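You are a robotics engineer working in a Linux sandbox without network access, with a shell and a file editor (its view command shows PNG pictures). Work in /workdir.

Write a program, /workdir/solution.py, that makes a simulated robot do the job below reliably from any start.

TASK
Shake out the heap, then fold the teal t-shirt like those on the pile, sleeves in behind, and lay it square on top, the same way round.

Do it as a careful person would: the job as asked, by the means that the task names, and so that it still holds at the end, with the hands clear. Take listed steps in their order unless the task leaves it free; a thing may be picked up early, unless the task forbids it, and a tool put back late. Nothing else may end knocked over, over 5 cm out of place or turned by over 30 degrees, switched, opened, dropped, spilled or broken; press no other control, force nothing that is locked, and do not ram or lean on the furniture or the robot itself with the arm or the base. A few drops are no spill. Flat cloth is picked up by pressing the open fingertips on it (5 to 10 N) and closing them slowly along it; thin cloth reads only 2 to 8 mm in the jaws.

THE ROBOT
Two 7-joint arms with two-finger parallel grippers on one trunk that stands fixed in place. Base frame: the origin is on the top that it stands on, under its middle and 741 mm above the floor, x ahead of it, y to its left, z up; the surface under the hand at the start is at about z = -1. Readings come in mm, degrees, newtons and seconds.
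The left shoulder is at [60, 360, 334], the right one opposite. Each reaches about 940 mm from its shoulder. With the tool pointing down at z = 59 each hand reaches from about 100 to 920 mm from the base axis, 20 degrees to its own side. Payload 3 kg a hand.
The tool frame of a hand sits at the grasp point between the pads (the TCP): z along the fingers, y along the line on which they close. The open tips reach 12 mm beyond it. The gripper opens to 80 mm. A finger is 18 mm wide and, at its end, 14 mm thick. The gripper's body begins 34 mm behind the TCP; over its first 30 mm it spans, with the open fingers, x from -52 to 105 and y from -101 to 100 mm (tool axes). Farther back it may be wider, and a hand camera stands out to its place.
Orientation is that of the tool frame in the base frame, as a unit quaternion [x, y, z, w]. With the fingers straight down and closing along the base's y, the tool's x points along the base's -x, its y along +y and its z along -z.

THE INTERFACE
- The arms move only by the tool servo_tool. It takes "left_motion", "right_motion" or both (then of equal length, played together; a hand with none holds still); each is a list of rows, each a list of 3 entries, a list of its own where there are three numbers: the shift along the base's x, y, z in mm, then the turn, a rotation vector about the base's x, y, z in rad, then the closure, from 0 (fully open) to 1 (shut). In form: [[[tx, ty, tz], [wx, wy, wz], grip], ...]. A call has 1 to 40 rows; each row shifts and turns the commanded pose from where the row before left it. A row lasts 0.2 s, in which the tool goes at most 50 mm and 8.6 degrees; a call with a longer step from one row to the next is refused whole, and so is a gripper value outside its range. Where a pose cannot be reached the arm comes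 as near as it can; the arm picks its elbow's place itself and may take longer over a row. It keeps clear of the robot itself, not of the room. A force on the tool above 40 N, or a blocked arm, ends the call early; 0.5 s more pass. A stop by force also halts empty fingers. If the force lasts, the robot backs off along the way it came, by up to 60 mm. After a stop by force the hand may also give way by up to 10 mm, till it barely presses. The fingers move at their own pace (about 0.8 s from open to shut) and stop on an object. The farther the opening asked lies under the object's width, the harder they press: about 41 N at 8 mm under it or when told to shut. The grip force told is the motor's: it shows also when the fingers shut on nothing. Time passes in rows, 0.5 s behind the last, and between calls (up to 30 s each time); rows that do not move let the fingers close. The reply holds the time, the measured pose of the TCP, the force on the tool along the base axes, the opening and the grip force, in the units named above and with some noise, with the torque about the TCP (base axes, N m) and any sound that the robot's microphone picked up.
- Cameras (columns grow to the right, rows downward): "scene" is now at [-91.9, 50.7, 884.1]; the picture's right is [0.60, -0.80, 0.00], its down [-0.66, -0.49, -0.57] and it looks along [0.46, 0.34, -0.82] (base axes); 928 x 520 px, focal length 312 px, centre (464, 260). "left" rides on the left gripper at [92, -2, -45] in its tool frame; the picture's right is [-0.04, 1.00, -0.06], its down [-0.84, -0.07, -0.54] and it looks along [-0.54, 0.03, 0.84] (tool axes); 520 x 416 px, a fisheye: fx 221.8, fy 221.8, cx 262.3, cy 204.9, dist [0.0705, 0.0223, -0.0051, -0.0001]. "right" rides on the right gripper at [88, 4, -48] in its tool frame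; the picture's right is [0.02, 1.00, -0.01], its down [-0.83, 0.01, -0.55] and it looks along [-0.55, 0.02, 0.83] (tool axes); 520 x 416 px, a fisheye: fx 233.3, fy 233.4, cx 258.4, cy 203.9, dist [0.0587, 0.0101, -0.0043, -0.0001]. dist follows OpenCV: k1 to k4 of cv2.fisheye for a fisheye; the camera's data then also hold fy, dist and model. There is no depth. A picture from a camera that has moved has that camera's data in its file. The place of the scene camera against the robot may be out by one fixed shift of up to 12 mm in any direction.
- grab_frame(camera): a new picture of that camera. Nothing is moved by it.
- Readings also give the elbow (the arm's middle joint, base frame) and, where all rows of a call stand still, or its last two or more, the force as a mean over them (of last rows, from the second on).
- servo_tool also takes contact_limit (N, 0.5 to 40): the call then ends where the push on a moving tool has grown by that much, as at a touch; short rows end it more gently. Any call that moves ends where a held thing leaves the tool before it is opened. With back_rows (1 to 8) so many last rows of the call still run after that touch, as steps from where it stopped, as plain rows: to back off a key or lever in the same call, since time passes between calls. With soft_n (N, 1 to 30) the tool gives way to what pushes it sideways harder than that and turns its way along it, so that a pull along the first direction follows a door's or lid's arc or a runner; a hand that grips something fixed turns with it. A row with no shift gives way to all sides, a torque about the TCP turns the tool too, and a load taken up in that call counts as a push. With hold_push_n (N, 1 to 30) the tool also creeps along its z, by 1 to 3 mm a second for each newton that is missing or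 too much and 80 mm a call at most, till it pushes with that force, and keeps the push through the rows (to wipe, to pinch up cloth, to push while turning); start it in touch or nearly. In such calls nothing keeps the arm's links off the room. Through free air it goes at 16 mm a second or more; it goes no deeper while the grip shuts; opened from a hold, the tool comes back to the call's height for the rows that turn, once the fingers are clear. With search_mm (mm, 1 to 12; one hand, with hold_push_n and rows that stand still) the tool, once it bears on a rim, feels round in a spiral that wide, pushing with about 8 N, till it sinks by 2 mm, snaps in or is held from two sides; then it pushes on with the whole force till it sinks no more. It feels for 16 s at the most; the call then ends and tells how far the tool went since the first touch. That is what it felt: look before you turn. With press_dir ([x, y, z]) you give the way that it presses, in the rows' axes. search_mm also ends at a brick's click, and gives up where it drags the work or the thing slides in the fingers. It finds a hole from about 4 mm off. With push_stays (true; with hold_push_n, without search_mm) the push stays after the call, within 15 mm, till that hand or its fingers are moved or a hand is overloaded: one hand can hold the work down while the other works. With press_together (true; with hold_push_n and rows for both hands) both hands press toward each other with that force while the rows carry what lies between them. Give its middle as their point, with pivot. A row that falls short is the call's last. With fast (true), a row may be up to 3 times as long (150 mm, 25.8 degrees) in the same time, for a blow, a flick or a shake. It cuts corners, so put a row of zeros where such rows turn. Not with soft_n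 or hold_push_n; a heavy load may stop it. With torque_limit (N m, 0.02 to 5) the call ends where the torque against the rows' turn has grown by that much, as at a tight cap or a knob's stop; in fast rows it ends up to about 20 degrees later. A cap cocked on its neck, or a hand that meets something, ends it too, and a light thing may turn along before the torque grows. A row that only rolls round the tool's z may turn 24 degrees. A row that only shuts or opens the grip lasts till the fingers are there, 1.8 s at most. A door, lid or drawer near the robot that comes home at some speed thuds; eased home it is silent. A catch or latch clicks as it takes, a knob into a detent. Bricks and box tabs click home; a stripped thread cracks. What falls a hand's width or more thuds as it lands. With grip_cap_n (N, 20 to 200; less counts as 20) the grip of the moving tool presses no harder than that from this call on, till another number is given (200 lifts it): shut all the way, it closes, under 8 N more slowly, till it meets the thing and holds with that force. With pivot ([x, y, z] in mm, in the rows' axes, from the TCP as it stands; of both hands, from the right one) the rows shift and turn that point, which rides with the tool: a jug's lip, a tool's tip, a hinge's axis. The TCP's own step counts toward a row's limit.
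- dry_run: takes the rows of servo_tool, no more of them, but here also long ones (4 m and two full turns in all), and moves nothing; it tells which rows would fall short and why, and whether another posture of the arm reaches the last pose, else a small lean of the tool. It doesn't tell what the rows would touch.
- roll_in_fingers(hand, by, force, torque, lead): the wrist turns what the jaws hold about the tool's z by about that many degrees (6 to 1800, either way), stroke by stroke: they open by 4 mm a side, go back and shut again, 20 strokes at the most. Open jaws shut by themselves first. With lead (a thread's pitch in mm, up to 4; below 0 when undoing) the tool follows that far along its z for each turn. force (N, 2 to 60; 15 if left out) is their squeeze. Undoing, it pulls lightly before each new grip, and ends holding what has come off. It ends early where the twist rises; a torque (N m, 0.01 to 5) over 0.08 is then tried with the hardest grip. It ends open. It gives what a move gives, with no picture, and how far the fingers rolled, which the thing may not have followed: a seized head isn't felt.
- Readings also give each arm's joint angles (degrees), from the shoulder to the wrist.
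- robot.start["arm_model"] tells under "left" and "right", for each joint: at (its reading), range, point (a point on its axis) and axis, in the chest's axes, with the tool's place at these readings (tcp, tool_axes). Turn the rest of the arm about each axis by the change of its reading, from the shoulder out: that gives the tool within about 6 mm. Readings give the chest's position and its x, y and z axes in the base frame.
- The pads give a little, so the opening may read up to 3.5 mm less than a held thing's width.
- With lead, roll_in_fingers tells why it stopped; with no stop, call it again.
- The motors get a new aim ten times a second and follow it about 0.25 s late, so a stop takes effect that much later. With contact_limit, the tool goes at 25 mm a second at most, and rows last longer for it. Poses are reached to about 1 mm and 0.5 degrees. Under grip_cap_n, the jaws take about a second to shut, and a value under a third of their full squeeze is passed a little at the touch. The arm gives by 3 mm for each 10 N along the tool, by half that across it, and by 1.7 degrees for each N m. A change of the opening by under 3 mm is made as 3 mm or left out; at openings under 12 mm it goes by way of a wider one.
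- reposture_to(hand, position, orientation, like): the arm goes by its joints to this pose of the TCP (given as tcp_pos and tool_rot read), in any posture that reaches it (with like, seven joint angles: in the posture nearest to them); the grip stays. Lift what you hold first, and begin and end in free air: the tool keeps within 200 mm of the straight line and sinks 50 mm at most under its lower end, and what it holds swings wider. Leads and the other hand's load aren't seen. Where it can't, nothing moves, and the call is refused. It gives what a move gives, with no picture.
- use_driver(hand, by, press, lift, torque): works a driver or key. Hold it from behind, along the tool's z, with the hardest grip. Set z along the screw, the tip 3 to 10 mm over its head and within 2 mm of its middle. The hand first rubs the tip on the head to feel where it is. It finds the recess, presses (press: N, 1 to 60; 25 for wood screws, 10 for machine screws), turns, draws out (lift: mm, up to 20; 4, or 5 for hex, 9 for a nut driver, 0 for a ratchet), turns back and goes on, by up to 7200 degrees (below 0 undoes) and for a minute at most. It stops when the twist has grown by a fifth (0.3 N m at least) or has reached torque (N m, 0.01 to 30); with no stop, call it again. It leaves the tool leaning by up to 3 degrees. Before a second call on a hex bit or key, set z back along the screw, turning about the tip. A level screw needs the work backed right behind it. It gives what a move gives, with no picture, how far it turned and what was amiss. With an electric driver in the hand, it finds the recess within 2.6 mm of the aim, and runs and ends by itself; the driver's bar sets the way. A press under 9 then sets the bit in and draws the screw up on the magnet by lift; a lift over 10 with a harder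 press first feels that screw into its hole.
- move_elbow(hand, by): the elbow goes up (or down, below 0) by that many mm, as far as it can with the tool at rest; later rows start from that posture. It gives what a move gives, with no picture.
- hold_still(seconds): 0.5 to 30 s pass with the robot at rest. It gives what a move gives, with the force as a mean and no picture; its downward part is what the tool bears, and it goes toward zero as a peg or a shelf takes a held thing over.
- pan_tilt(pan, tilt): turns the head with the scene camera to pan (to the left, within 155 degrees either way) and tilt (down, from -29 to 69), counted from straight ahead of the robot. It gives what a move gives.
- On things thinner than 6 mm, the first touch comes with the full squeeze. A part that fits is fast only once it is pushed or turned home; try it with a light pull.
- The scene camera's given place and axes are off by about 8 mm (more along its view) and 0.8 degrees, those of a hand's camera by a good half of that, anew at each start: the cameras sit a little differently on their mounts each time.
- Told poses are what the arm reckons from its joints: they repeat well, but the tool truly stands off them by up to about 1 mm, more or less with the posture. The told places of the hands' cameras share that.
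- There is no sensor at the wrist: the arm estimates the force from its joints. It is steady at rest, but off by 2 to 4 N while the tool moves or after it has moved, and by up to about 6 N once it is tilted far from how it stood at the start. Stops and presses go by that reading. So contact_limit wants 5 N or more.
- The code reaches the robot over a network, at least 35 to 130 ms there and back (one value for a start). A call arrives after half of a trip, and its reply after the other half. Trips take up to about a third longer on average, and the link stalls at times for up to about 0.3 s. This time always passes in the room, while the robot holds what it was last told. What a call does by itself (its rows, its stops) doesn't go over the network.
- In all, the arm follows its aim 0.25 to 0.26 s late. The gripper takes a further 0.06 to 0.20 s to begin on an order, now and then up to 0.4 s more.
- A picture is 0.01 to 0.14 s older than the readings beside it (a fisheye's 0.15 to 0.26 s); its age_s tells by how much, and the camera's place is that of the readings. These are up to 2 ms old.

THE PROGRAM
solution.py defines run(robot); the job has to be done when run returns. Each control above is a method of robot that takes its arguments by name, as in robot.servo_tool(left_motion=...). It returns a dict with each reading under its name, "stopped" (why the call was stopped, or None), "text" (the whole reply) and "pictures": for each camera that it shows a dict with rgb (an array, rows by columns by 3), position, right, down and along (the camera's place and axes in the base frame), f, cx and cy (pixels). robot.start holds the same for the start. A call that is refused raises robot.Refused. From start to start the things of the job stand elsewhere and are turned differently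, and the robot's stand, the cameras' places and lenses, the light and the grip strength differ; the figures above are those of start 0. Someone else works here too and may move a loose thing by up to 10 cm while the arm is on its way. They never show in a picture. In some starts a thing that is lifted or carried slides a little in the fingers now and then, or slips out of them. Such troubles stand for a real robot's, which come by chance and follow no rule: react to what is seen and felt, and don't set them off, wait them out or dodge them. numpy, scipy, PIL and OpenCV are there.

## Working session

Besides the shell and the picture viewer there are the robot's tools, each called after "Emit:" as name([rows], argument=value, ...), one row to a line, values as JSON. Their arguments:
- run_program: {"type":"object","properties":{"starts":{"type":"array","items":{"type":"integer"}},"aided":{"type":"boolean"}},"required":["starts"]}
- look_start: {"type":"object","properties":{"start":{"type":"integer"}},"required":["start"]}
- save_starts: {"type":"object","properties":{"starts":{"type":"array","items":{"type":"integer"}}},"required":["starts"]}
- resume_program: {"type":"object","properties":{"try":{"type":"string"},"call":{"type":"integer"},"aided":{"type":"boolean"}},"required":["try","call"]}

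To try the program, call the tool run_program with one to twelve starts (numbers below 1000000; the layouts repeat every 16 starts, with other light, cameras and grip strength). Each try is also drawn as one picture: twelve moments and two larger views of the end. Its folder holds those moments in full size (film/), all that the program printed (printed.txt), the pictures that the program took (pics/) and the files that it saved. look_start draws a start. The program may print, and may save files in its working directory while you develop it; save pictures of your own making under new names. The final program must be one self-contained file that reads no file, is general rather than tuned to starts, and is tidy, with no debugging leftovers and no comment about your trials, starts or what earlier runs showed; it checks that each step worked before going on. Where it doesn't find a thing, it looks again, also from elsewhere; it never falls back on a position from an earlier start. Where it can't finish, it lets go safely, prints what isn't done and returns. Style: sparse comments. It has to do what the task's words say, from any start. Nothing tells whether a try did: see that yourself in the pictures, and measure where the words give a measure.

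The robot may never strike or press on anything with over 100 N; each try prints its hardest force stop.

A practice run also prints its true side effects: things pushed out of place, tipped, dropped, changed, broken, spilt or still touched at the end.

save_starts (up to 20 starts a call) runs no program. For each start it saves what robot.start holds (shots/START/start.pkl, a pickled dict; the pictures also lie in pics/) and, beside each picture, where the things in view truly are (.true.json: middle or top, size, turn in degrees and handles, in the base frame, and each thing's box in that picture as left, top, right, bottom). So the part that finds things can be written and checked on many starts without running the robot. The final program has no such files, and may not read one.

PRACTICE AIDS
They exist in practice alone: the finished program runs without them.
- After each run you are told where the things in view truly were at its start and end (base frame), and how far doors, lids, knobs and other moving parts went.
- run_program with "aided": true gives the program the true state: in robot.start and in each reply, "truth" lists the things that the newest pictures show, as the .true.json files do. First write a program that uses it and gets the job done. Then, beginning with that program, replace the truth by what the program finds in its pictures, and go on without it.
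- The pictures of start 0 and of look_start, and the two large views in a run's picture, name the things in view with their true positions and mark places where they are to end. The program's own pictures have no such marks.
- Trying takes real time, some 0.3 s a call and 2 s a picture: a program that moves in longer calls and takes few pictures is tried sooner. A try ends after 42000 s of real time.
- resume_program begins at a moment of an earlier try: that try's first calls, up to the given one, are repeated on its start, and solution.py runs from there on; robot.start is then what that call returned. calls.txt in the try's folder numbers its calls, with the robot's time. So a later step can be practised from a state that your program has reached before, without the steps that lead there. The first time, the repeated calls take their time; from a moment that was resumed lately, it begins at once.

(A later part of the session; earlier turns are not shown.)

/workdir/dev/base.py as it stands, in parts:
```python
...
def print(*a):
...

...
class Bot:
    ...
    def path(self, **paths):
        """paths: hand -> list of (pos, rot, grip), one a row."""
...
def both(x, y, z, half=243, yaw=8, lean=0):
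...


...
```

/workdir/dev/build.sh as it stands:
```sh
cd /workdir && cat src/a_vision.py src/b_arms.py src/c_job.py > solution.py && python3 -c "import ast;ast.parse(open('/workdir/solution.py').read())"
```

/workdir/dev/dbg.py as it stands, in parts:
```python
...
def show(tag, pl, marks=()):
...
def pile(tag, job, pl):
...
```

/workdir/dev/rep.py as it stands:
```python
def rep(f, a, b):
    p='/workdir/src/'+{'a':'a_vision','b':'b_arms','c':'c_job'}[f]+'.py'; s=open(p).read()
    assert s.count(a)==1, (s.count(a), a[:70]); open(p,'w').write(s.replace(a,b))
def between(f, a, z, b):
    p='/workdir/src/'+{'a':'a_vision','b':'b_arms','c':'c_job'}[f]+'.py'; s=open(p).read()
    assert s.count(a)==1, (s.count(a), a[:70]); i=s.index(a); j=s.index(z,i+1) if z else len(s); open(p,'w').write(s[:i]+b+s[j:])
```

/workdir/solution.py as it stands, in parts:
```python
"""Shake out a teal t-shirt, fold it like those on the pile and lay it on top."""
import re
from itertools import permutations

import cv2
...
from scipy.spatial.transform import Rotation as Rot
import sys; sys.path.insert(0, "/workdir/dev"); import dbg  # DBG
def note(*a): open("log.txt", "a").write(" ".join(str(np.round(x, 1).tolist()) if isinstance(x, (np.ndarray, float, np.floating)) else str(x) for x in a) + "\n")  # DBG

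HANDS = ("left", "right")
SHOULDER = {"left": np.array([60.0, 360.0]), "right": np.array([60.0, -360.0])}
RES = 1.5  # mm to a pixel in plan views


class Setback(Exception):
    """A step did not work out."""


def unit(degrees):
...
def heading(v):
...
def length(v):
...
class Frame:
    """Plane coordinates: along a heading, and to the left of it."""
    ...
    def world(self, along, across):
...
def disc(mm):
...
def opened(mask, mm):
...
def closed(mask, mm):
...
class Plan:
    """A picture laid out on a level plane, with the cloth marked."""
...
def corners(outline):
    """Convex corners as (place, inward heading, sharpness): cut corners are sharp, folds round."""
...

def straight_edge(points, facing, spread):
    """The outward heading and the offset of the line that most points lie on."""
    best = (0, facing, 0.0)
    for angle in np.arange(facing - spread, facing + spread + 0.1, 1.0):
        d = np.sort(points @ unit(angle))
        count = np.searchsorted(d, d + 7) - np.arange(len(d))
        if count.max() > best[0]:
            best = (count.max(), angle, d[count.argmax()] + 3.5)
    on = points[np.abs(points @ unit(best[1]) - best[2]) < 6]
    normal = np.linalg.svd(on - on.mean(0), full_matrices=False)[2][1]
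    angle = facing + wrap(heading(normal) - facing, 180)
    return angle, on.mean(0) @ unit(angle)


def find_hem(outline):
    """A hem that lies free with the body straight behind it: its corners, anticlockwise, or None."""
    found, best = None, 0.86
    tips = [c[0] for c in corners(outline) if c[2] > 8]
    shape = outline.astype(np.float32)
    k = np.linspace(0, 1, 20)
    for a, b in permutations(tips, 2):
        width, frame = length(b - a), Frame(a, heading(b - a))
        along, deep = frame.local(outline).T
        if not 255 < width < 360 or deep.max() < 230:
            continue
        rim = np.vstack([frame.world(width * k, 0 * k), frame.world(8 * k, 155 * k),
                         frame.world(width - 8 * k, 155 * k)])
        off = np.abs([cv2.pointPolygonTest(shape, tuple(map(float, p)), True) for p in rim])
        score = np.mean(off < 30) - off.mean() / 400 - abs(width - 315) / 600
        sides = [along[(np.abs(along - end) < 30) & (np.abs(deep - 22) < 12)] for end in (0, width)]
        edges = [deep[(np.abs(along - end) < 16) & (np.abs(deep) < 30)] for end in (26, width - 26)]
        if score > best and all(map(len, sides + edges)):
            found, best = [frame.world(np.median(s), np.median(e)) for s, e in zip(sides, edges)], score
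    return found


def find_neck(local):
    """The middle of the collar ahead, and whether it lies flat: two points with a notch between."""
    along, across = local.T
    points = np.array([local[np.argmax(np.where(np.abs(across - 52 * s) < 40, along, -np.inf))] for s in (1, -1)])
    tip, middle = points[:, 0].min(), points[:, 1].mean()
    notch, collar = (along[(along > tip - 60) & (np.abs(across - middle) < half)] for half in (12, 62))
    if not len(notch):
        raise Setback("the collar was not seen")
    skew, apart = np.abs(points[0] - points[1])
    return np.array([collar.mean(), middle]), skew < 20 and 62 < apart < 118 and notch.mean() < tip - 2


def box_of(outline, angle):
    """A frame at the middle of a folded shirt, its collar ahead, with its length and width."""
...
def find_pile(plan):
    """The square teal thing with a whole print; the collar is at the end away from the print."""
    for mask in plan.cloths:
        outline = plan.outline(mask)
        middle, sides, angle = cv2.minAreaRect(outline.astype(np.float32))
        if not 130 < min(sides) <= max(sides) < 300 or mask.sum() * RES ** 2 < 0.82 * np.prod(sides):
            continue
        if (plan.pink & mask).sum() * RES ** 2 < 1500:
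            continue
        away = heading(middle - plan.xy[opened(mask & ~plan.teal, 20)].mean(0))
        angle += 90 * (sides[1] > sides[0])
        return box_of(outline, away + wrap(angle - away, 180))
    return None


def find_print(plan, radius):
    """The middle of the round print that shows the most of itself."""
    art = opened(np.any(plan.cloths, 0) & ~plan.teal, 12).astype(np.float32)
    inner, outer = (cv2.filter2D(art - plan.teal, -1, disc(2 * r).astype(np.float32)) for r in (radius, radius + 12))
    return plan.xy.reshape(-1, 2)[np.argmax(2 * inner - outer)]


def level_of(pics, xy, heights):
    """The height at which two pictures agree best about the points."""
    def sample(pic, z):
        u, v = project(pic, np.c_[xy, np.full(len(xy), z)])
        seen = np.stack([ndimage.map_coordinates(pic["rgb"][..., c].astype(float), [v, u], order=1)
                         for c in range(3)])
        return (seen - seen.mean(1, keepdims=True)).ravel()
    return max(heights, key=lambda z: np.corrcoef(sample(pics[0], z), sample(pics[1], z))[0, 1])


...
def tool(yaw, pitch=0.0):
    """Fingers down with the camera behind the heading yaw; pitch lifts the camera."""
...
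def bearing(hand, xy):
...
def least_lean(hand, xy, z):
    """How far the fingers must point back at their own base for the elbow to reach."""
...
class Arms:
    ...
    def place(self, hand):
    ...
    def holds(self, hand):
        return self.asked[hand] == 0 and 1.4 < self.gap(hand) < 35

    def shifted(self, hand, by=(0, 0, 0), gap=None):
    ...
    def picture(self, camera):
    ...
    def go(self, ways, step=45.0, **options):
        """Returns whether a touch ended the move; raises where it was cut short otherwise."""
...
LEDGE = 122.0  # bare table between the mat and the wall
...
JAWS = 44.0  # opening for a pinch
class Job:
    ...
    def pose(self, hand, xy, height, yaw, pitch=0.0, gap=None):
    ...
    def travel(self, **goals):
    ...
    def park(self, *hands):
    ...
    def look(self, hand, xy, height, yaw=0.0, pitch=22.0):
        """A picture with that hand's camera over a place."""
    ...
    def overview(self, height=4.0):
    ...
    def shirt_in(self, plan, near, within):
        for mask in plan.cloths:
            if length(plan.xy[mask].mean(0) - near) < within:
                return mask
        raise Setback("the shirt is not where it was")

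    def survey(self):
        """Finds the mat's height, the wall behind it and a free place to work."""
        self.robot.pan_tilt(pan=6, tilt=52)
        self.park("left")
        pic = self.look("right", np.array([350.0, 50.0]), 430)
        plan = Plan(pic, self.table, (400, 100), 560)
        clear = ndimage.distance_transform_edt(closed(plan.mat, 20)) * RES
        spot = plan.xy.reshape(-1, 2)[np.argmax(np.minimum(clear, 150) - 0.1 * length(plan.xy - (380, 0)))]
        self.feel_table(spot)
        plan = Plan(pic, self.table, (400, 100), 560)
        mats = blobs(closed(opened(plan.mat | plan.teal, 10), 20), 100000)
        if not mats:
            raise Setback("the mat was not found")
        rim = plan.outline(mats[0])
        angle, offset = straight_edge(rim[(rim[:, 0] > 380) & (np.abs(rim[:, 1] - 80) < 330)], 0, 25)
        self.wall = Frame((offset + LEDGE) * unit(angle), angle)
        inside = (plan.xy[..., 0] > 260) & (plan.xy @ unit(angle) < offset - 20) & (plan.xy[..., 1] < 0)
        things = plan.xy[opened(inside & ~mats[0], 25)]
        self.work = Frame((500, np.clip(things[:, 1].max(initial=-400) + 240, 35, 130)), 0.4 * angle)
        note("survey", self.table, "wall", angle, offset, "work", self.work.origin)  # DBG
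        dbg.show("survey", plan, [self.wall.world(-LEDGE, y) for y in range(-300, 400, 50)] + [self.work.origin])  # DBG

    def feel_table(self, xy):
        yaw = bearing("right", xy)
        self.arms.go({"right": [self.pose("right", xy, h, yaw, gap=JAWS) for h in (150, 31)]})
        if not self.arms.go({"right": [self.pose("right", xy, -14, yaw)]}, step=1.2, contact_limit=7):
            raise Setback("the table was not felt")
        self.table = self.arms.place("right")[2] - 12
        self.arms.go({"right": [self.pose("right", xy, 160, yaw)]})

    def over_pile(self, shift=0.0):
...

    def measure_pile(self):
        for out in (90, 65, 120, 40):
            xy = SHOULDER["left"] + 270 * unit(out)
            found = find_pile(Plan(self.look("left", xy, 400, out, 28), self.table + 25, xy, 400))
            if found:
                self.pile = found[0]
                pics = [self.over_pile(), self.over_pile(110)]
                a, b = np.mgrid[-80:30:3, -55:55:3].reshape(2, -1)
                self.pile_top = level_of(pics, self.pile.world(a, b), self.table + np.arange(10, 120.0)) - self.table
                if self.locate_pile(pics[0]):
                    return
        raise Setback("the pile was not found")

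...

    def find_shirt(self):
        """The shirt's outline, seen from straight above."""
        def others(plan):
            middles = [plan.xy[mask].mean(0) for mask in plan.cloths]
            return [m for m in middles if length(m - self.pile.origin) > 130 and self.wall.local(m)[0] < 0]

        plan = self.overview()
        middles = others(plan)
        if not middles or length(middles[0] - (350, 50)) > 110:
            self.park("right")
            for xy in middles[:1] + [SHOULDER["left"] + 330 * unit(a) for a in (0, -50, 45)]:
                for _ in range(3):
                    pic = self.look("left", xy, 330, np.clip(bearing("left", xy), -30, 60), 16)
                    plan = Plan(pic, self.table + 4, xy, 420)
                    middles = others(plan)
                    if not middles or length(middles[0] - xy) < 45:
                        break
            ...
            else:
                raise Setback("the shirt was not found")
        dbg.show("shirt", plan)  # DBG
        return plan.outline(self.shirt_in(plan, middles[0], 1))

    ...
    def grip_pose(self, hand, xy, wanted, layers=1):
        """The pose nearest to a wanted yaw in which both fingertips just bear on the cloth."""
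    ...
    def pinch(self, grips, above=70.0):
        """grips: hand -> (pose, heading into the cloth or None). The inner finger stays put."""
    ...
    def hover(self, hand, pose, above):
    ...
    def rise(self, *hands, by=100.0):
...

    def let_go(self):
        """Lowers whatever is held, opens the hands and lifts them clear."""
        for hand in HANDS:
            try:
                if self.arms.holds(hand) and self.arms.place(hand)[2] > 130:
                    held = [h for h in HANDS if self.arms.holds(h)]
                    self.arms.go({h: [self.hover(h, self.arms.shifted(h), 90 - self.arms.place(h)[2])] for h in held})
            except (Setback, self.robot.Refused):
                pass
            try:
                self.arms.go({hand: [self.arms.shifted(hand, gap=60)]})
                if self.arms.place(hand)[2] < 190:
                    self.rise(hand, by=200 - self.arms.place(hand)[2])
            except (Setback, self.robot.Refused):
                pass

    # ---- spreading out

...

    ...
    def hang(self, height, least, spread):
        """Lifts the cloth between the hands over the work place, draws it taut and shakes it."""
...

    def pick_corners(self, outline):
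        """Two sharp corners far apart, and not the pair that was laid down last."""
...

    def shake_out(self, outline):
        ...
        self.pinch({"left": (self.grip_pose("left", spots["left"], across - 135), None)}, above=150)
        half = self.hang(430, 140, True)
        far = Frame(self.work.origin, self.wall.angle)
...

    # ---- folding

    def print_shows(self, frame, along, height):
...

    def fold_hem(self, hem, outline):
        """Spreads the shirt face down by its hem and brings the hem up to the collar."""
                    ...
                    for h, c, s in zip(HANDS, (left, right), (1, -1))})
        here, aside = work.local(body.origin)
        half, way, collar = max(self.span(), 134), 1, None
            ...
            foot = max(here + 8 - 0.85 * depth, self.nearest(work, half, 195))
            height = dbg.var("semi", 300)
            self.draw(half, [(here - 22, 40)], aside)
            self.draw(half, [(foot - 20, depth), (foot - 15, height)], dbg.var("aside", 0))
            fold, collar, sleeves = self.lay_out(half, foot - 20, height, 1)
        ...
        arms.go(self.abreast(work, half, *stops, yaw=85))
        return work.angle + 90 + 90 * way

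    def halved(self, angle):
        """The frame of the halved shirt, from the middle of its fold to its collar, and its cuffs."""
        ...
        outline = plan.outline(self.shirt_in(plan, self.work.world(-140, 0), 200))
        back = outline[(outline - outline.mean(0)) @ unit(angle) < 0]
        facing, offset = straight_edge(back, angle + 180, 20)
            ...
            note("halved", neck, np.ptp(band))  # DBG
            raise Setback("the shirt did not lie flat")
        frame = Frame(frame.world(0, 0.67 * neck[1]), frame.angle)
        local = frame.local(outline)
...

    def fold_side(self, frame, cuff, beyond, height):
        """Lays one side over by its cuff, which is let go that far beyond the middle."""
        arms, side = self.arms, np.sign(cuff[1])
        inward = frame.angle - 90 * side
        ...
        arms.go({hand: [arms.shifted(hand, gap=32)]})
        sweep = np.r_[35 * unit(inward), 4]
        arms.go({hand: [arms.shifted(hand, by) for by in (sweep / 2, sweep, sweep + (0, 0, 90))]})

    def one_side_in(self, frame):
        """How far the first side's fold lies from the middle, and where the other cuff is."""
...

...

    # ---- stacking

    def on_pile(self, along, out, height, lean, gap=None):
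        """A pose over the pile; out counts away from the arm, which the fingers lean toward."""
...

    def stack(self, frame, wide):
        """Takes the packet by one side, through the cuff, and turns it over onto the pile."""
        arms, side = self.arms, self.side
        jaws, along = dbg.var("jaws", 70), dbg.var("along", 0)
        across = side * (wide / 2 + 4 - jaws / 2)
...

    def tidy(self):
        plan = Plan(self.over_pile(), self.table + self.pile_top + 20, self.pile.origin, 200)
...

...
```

View /tmp/a.png

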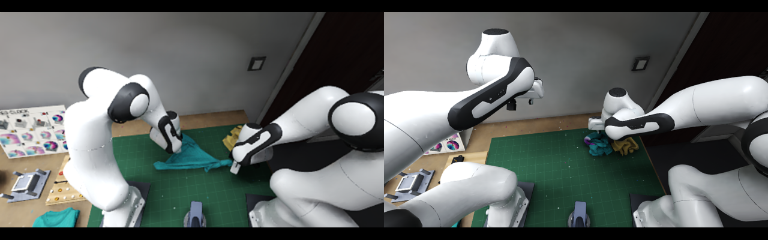

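```bash
cd /workdir && cat > /tmp/e.py <<'E'
import sys; sys.path.insert(0,'/workdir/dev')
from rep import *
rep('a','''    """A step did not work out."""
''','''    """A step did not work out and may be tried again."""


class Rumpled(Setback):
    """The shirt has to be spread out anew."""
''')
rep('a','raise Setback("the collar was not seen")','raise Rumpled("the collar was not seen")')
rep('a','''def straight_edge(''','''def depth_in(outline, points):
    """How far the points lie inside the outline."""
    shape = outline.astype(np.float32)
    return np.array([cv2.pointPolygonTest(shape, tuple(map(float, p)), True) for p in points])


def straight_edge(''')
rep('a','''    shape = outline.astype(np.float32)
    k = np.linspace(0, 1, 20)''','''    k = np.linspace(0, 1, 20)''')
rep('a','off = np.abs([cv2.pointPolygonTest(shape, tuple(map(float, p)), True) for p in rim])','off = np.abs(depth_in(outline, rim))')
between('a','def find_print','def level_of','''def find_print(plan):
    """The middle of the round print that shows the most of itself, and how much that is."""
    art = opened(np.any(plan.cloths, 0) & ~plan.teal, 12).astype(np.float32)
    inner, outer = (cv2.filter2D(art - plan.teal, -1, disc(d).astype(np.float32)) for d in (PRINT, PRINT + 24))
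    middle = plan.xy.reshape(-1, 2)[np.argmax(2 * inner - outer)]
    return middle, art[length(plan.xy - middle) < PRINT / 2].mean()


''')
rep('a','''RES = 1.5  # mm to a pixel in plan views
''','''RES = 1.5  # mm to a pixel in plan views
PRINT = 120.0  # diameter of the print on the chest
''')
rep('b','1.4 < self.gap(hand) < 35','0.6 < self.gap(hand) < 35')

rep('c','raise Setback("the shirt is not where it was")','raise Rumpled("the shirt is not where it was")')
between('c','''        inside = (plan.xy[..., 0] > 260)''','''    def feel_table''','''        self.mat = cv2.convexHull(rim.astype(np.float32))
        note("survey", self.table, "wall", angle, offset)  # DBG
        dbg.show("survey", plan, [self.wall.world(-LEDGE, y) for y in range(-300, 400, 50)])  # DBG

    def choose_place(self, plan):
        """A work place between the arms, clear of what else lies on the mat."""
        inside = (plan.xy[..., 0] > 260) & (plan.xy[..., 1] < 0) & (self.wall.local(plan.xy)[..., 0] < -LEDGE - 20)
        free = closed(opened(np.any([plan.mat, plan.teal] + plan.cloths, 0), 10), 20)
        things = plan.xy[opened(inside & ~free, 25)]
        self.work = Frame((500, np.clip(things[:, 1].max(initial=-400) + 240, 35, 130)), 0.4 * self.wall.angle)
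        note("work", self.work.origin)  # DBG

''')
rep('c','''"""Finds the mat's height, the wall behind it and a free place to work."""''','''"""Finds the mat, its height and the wall behind it."""''')
between('c','''    def measure_pile''','''    def find_shirt''','''    def pile_level(self):
        """A picture from above the pile, and its height from a second one."""
        pics = [self.over_pile(110), self.over_pile()]
        along, across = np.mgrid[-80:30:3, -55:55:3].reshape(2, -1)
        return pics[1], level_of(pics, self.pile.world(along, across), self.table + np.arange(10, 150.0)) - self.table

    def measure_pile(self):
        for out in (90, 65, 120, 40):
            xy = SHOULDER["left"] + 270 * unit(out)
            found = find_pile(Plan(self.look("left", xy, 400, out, 28), self.table + 25, xy, 400))
            if found:
                self.pile = found[0]
                pic, self.pile_top = self.pile_level()
                if self.locate_pile(pic):
                    return
        raise Setback("the pile was not found")

    def locate_pile(self, pic):
        plan = Plan(pic, self.table + self.pile_top - 12, self.pile.origin, 260)
        found = find_pile(plan)
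        if found:
            self.pile, self.long, self.wide = found
            self.side = np.sign(self.pile.local(SHOULDER["left"])[1])
            self.art = self.pile.local(find_print(Plan(pic, self.table + self.pile_top, self.pile.origin, 200))[0])
            note("pile", self.art, self.pile.origin, self.pile.angle, self.long, self.wide, self.pile_top)  # DBG
        dbg.show("pile", plan)  # DBG
        return found is not None

''')
rep('c','''"""The shirt's outline, seen from straight above."""''','''"""The shirt's outline, seen from straight above, or None."""''')
rep('c','''        plan = self.overview()
        middles = others(plan)''','''        plan = self.overview()
        self.choose_place(plan)
        middles = others(plan)''')
rep('c','''            else:
                raise Setback("the shirt was not found")''','''            else:
                return None''')
between('c','''    def let_go''','''    # ---- spreading out''','''    def let_go(self):
        """Lets what is held down on the mat, opens the hands and lifts them clear."""
        arms = self.arms
        held = [h for h in HANDS if arms.holds(h)]
        with suppress(Setback, self.robot.Refused):
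            if len(held) == 1 and (arms.place(held[0])[2] > 160 or depth_in(self.mat, [arms.place(held[0])[:2]]) < 0):
                self.trail(held[0], 480)
            elif held:
                arms.go({h: [self.hover(h, arms.shifted(h), min(60 - arms.place(h)[2], 0))] for h in held})
        for hand in HANDS:
            with suppress(Setback, self.robot.Refused):
                arms.go({hand: [arms.shifted(hand, gap=60)]})
                self.rise(hand, by=max(220 - arms.place(hand)[2], 0))

''')
rep('a','import re\n','import re\nfrom contextlib import suppress\n')
between('c','''    def pick_corners''','''        half = self.hang(430, 140, True)''','''    def trail(self, hand, height):
        """Carries the held cloth at that height to the work place and draws it out across it."""
        self.rise(hand, by=height - self.arms.place(hand)[2])
        side = 1 if hand == "left" else -1
        stops = [(self.work.world(-130, 70 + side * across), min(z, height))
                 for across, z in ((130, height), (130, 330), (-110, 90), (-170, 35))]
        way = [self.pose(hand, xy, z, bearing(hand, xy)) for xy, z in stops]
        self.travel(**{hand: way[0]})
        self.arms.go({hand: way[1:]})

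    def fetch(self, xy, floor=0.0):
        """Brings the shirt to the work place by one pinch; over the mat it may slide."""
        arms = self.arms
        hand = "left" if xy[1] > -60 else "right"
        self.park("right" if hand == "left" else "left")
        p, turn, gap = self.hover(hand, self.grip_pose(hand, xy, bearing(hand, xy)), floor)
        self.travel(**{hand: self.hover(hand, (p, turn, gap), 150)})
        on_mat = depth_in(self.mat, [xy]) > 10
        if not on_mat:
            arms.go({hand: [(p + (0, 0, 70), turn, gap)]})
            arms.go({hand: [(p, turn, gap)]}, step=2, contact_limit=6)
            p = arms.place(hand)
        self.pinch({hand: ((p, turn, gap), None)}, above=30)
        self.trail(hand, 60 if on_mat and xy[1] > self.work.origin[1] + 150 else 480)
        arms.go({hand: [arms.shifted(hand, gap=46)]})
        self.rise(hand)

    def pick_corners(self, outline):
        """Two sharp corners far apart on the mat, and not the pair that was laid down last."""
        tips = [c for c in corners(outline) if depth_in(self.mat, [c[0] + 24 * unit(c[1])]) > -10]
        pairs = []
        for a, b in permutations(tips, 2):
            apart = a[0] - b[0]
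            reach = [length(c[0] - SHOULDER[h]) for h, c in zip(HANDS, (a, b))]
            if length(apart) > 200 and apart[1] > 0 and 140 < min(reach) <= max(reach) < 850:
                again = all(any(length(c[0] - p) < 60 for p in self.tried) for c in (a, b))
                pairs.append((length(apart) + 2 * (a[2] + b[2]) - 300 * again, a, b))
        return dict(zip(HANDS, max(pairs, key=lambda pair: pair[0])[1:])) if pairs else None

    def check_corner(self, hand, outline, corner):
        """Looks from close by whether the cloth still lies as it was seen."""
        plan = Plan(self.arms.picture(hand), self.table + 4, corner, 42)
        depth, seen = depth_in(outline, plan.xy[::3, ::3].reshape(-1, 2)), (plan.teal | plan.pink)[::3, ::3].ravel()
        note("check", 100 * np.mean(seen[depth > 8]), 100 * np.mean(seen[depth < -14]))  # DBG
        if np.mean(seen[depth > 8]) < 0.4 or np.mean(seen[depth < -14]) > 0.4:
            raise Setback("the shirt has moved")

    def take_corners(self, tips, outline):
        spots = {h: c[0] + 24 * unit(c[1]) for h, c in tips.items()}
        apart = spots["left"] - spots["right"]
        across = heading(apart)
        note("corners", spots["left"], spots["right"])  # DBG
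        self.tried = list(spots.values())
        grips = {h: self.grip_pose(h, spots[h], across - turn) for h, turn in zip(HANDS, (135, 45))}
        away = SHOULDER["left"] + 310 * unit(max(bearing("left", spots["left"]), 12))
        self.travel(left=self.pose("left", away, 320, bearing("left", away)))
        self.travel(right=self.hover("right", grips["right"], 150))
        self.check_corner("right", outline, tips["right"][0])
        self.pinch({"right": (grips["right"], tips["right"][1])}, above=150)
        if length(apart) < 300:  # the right hand makes room
            reach = spots["right"] - SHOULDER["right"]
            back = spots["right"] - 25 * unit(across) - reach * max(1 - 790 / length(reach), 0)
            self.arms.go({"right": [self.pose("right", back, 60, across, -25)]}, step=20)
        self.pinch({"left": (grips["left"], None)}, above=150)

    def shake_out(self):
        """Shakes the shirt by the held corners and draws it out on the mat."""
        arms = self.arms
''')
rep('c','''    # ---- folding
''','''    def free_hem(self):
        """Shakes the shirt out until its hem lies free; gives the hem and the outline."""
        for _ in range(6):
            outline = self.find_shirt()
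            if outline is None:
                if self.pile_level()[1] < self.pile_top + 10:
                    raise Setback("the shirt was not found")
                self.fetch(self.pile.world(0, -25 * self.side), self.pile_top + 10)
                continue
            hem, tips = find_hem(outline), self.pick_corners(outline)
            if dbg.var("mess", 0) and not self.tried: tips = None; self.tried = [(0, 0)]; self.work.origin[1] += 0; self.mat_ = self.mat; self.mat = self.mat * 0  # DBG
            if hem:
                return hem, outline
            if tips:
                self.take_corners(tips, outline)
                self.shake_out()
            else:
                tip = max(corners(outline), key=lambda c: c[2] - 0.2 * length(c[0] - self.work.world(-130, -100)))
                self.fetch(tip[0] + 24 * unit(tip[1]))
                self.mat = getattr(self, "mat_", self.mat)  # DBG
        raise Setback("the hem did not come free")

    # ---- folding
''')
between('c','''    def fold_hem''','''        here, aside = work.local''','''    def fold_hem(self):
        """Spreads the shirt face down by its hem and brings the hem up to the collar."""
        hem, outline = self.free_hem()
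        arms, work = self.arms, self.work
        left, right = sorted(hem, key=lambda c: -c[1])
        body = Frame((left + right) / 2, heading(hem[1] - hem[0]) + 90)
        across = heading(left - right)
        insets = [15 * body.axes[0] - 22 * s * unit(across) for s in (1, -1)]
        self.pinch({h: (self.grip_pose(h, c + inset, across - turn), heading(inset))
                    for h, c, inset, turn in zip(HANDS, (left, right), insets, (180, 0))})
''')
rep('c','''            height = dbg.var("semi", 300)
''','''            height = 300
''')
rep('c',''', dbg.var("aside", 0))''',''')''')
rep('c','''        return work.angle + 90 + 90 * way
''','''        self.shirt = Frame(work.world(fold, 0), work.angle + 90 + 90 * way)
''')
between('c','''    def halved''','''        back = outline[''','''    def folded_outline(self, height):
        plan = self.overview(height)
        dbg.show({8: "halved", 10: "side", 12: "packet"}[height], plan)  # DBG
        return plan.outline(self.shirt_in(plan, self.shirt.world(100, 0), 200))

    def fold_first_side(self):
        """Measures the halved shirt and folds in the side that the pile has toward the arm."""
        outline, angle = self.folded_outline(8), self.shirt.angle
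''')
rep('c','raise Setback("the shirt did not lie flat")','raise Rumpled("the shirt did not lie flat")')
between('c','''        frame = Frame(frame.world(0, 0.67''','''        arms, side = self.arms, np.sign(cuff[1])''','''        self.shirt = Frame(frame.world(0, 0.67 * neck[1]), frame.angle)
        local = self.shirt.local(outline)
        cuff = local[np.argmax(local @ (0.3, self.side))]
        note("halved", frame.origin, frame.angle, "neck", neck, self.long, "body", np.ptp(band), cuff)  # DBG
        self.lay_over(cuff, abs(cuff[1]) - 38 - 2 * dbg.var("near", 66), 32)

    def fold_second_side(self):
        """Lays the second cuff so near the first fold that one pinch holds both."""
        local = self.shirt.local(self.folded_outline(10))
        along, out = local[:, 0], self.side * local[:, 1]
        crease = np.median(out[(out > 0) & (along > 60) & (along < 160)])
        cuff = local[np.argmax(0.3 * along - out)]
        note("crease", crease, cuff)  # DBG
        if not (50 < crease < 115 and 190 < abs(cuff[1]) < 280):
            raise Rumpled("the first side did not fold over")
        self.lay_over(cuff, crease - dbg.var("inside", 42), 36)

    def lay_over(self, cuff, beyond, height):
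        """Lays one side over by its cuff, which is let go that far beyond the middle."""
''')
rep('c','arms, side = self.arms, np.sign(cuff[1])','arms, frame, side = self.arms, self.shirt, np.sign(cuff[1])')
rep('c','sweep = np.r_[35 * unit(inward), 4]','sweep = np.r_[35 * unit(inward), 4 if side == self.side else dbg.var("up", 4)]')
between('c','''    def one_side_in''','''    # ---- stacking''','')
between('c','''    def stack''','''        jaws, along = dbg''','''    def stack(self):
        """Takes the packet by one side, through the cuff, and turns it over onto the pile."""
        arms, side = self.arms, self.side
        frame, long, wide = box_of(self.folded_outline(12), self.shirt.angle)
        note("packet", frame.origin, frame.angle, long, wide)  # DBG
        if not (abs(long - self.long) < 35 and abs(wide - self.wide) < 42):
            raise Rumpled("the sides did not fold square")
        self.park("right")
        if not self.locate_pile(self.over_pile()):
            self.measure_pile()
        dbg.FRAME[:] = self.pile.origin, self.pile.angle  # DBG
''')
between('c','''    def tidy''',None,'''    def inspect(self):
        """How the top shirt's print lies off the pile's, how much of it shows, and the overhang."""
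        pic, top = self.pile_level()
        if top < self.pile_top + 8:
            raise Rumpled("the shirt is not on the pile")
        middle, shown = find_print(Plan(pic, self.table + top, self.pile.origin, 200))
        plan = Plan(pic, self.table + self.pile_top + 5, self.pile.origin, 260)
        dbg.pile("top", self, plan)  # DBG
        local = self.pile.local(plan.outline(self.shirt_in(plan, self.pile.origin, 130)))
        overhang = np.max(np.abs(local) - (self.long / 2, self.wide / 2))
        along, across = self.pile.local(middle) - self.art
        note("print", along, -self.side * across, "shown", 100 * shown, "over", overhang, "top", top - self.pile_top)  # DBG
        return along, -self.side * across, shown, overhang

    def draw_top(self, by):
        """Pinches the top layer and draws it that far away from the arm."""
        arms, start, way = self.arms, 30, np.sign(by)
        lean = max(12, least_lean("left", self.pile.world(-15, -self.side * (start + min(by, 0))), 70) - 3)
        at = lambda out, z, gap=None: self.on_pile(-15, start + out, z, lean, gap)
        self.travel(left=self.hover("left", at(0, 28, JAWS), 70))
        arms.go({"left": [at(0, z) for z in (55, 40, 28)]
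                 + [at(0, 28 + k, JAWS * (1 - k)) for k in (*np.linspace(0, 1, 6)[1:], 1)]})
        arms.go({"left": [at(k * by, z) for k, z in ((0.1, 42), (0.35, 50), (0.65, 48), (0.9, 40), (1, 34))]})
        arms.go({"left": [arms.shifted("left", gap=40)]})
        arms.go({"left": [self.hover("left", at(by + way * d, z), 0) for d, z in ((20, 36), (40, 40), (40, 90))]})

    def pat(self):
        """Pats the top shirt flat with the open fingers."""
        yaw = self.pile.angle - 90 * self.side
        way = []
        for out in dbg.var("rows", (55, 0, -50)):
            for along in (-40, 0, 40):
                xy = self.pile.world(along, -self.side * out)
                lean = max(least_lean("left", xy, self.pile_top + 62), 0) + 3
                if lean < 48:
                    way += [(np.r_[xy, self.table + self.pile_top + z], tool(yaw, lean), 80) for z in (62, 36, 26, 17, 17, 62)]
        self.travel(left=self.hover("left", way[0], 50))
        self.arms.go({"left": way})
        self.rise("left")

    def square_up(self):
        out = self.inspect()[1]
        self.draw_top(np.clip(-0.55 * out, 8, 40))
        out = self.inspect()[1]
        if abs(out) > 11:
            self.draw_top(np.clip(-0.5 * out, -20, 25))

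    def smooth(self):
        try:
            self.pat()
        except Setback:
            self.let_go()
        along, out, shown, overhang = self.inspect()
        if max(abs(along), abs(out), overhang) > 28 or shown < 0.7:
            if dbg.var("redo", 0) == 0: return note("BAD")  # DBG
            raise Rumpled("the shirt does not lie square on the pile")
        self.park("left")


def run(robot):
    job = Job(robot)
    steps = [(job.survey, "finding the mat"), (job.measure_pile, "finding the pile"),
             (job.fold_hem, "shaking out and halving the shirt"), (job.fold_first_side, "folding the first side"),
             (job.fold_second_side, "folding the second side"), (job.stack, "laying it on the pile"),
             (job.square_up, "squaring it"), (job.smooth, "smoothing it")]
    at, failed = 0, []
    while at < len(steps) and len(failed) < dbg.var("setbacks", 10):
        try:
            steps[at][0]()
            at += 1
            if dbg.var("stop", 9) == at: return  # DBG
        except (Setback, robot.Refused) as trouble:
            note("SETBACK", trouble, __import__("traceback").format_exc())  # DBG
            print(f"Setback in {steps[at][1]}: {trouble}")
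            job.let_go()
            failed.append(at)
            if isinstance(trouble, Rumpled) or failed[-3:] == [at] * 3:
                at = min(at, 2)
    if at < len(steps):
        print("Not done:", ", ".join(name for _, name in steps[at:]))
    else:
        print("The shirt lies folded on the pile.")
''')
E
python3 /tmp/e.py && bash dev/build.sh && python3 -m pyflakes solution.py 2>&1 | head; grep -h "^corners" runs/05[6-9]*/log.txt | python3 -c "
import sys,re,numpy as np
d=[np.hypot(*(np.array(list(map(float,re.findall(r'-?[\d.]+',l)))).reshape(2,2).T@[1,-1])) for l in sys.stdin]; print(np.round(sorted(d)))"
echo '{"near":[80,88,80,88],"inside":[48,54,48,48],"jaws":[70,76,70,70],"up":[4,4,14,14],"shift":[4,8,4,8],"setbacks":[3]}' > dev/vars.json
```

```text
python3.13: No module named pyflakes
[197. 199. 199. 200. 201. 201. 202. 202. 202. 203. 203. 204. 204. 205.
 205. 205. 205. 206. 206. 206. 207. 207. 207. 208. 208. 209. 209. 209.
 209. 210. 210. 210. 211. 211. 211. 212. 214. 214. 214. 214. 216. 217.
 371. 375. 383. 394. 408. 413. 418. 425. 434.]
```

```bash
cd /workdir && cat > /tmp/e.py <<'E'
import sys; sys.path.insert(0,'/workdir/dev')
from rep import *
rep('c','''        self.tried = list(spots.values())
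''','')
E
python3 /tmp/e.py && bash dev/build.sh && cat > dev/lint.py <<'E'
import ast,builtins,sys,symtable
src=open('/workdir/solution.py').read()
top=symtable.symtable(src,'s','exec'); g={s.get_name() for s in top.get_symbols() if s.is_assigned() or s.is_imported() or s.is_namespace()}
used=set()
def walk(t):
    for s in t.get_symbols():
        if s.is_referenced(): used.add(s.get_name())
        if s.is_global() and s.is_referenced() and s.get_name() not in g and not hasattr(builtins,s.get_name()): print('undefined',s.get_name(),'in',t.get_name())
    for c in t.get_children(): walk(c)
walk(top)
print('unused globals',g-used-{'run'})
tree=ast.parse(src)
for c in [n for n in tree.body if isinstance(n,ast.ClassDef)]:
    have={f.name for f in c.body if isinstance(f,ast.FunctionDef)}
    at=[n for n in ast.walk(c) if isinstance(n,ast.Attribute) and isinstance(n.value,ast.Name) and n.value.id=='self']
    st={n.attr for n in at if isinstance(n.ctx,ast.Store)}
    allat={n.attr for n in ast.walk(tree) if isinstance(n,ast.Attribute) and isinstance(n.ctx,ast.Load)}
    a,b={n.attr for n in at}-have-st,(have|st)-allat-{'__init__'}
    if a or b: print(c.name,'missing',a,'unused',b)
for f in ast.walk(tree):
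    if isinstance(f,ast.FunctionDef):
        n=[x for x in ast.walk(f) if isinstance(x,ast.Name)]
        u=({x.id for x in n if isinstance(x.ctx,ast.Store)}|{a.arg for a in f.args.args})-{x.id for x in n if isinstance(x.ctx,ast.Load)}-{'_','self'}
        if u: print('unused in',f.name,u)
E
python3 dev/lint.py
```

```text
unused globals set()
Job missing set() unused {'mat_'}
```

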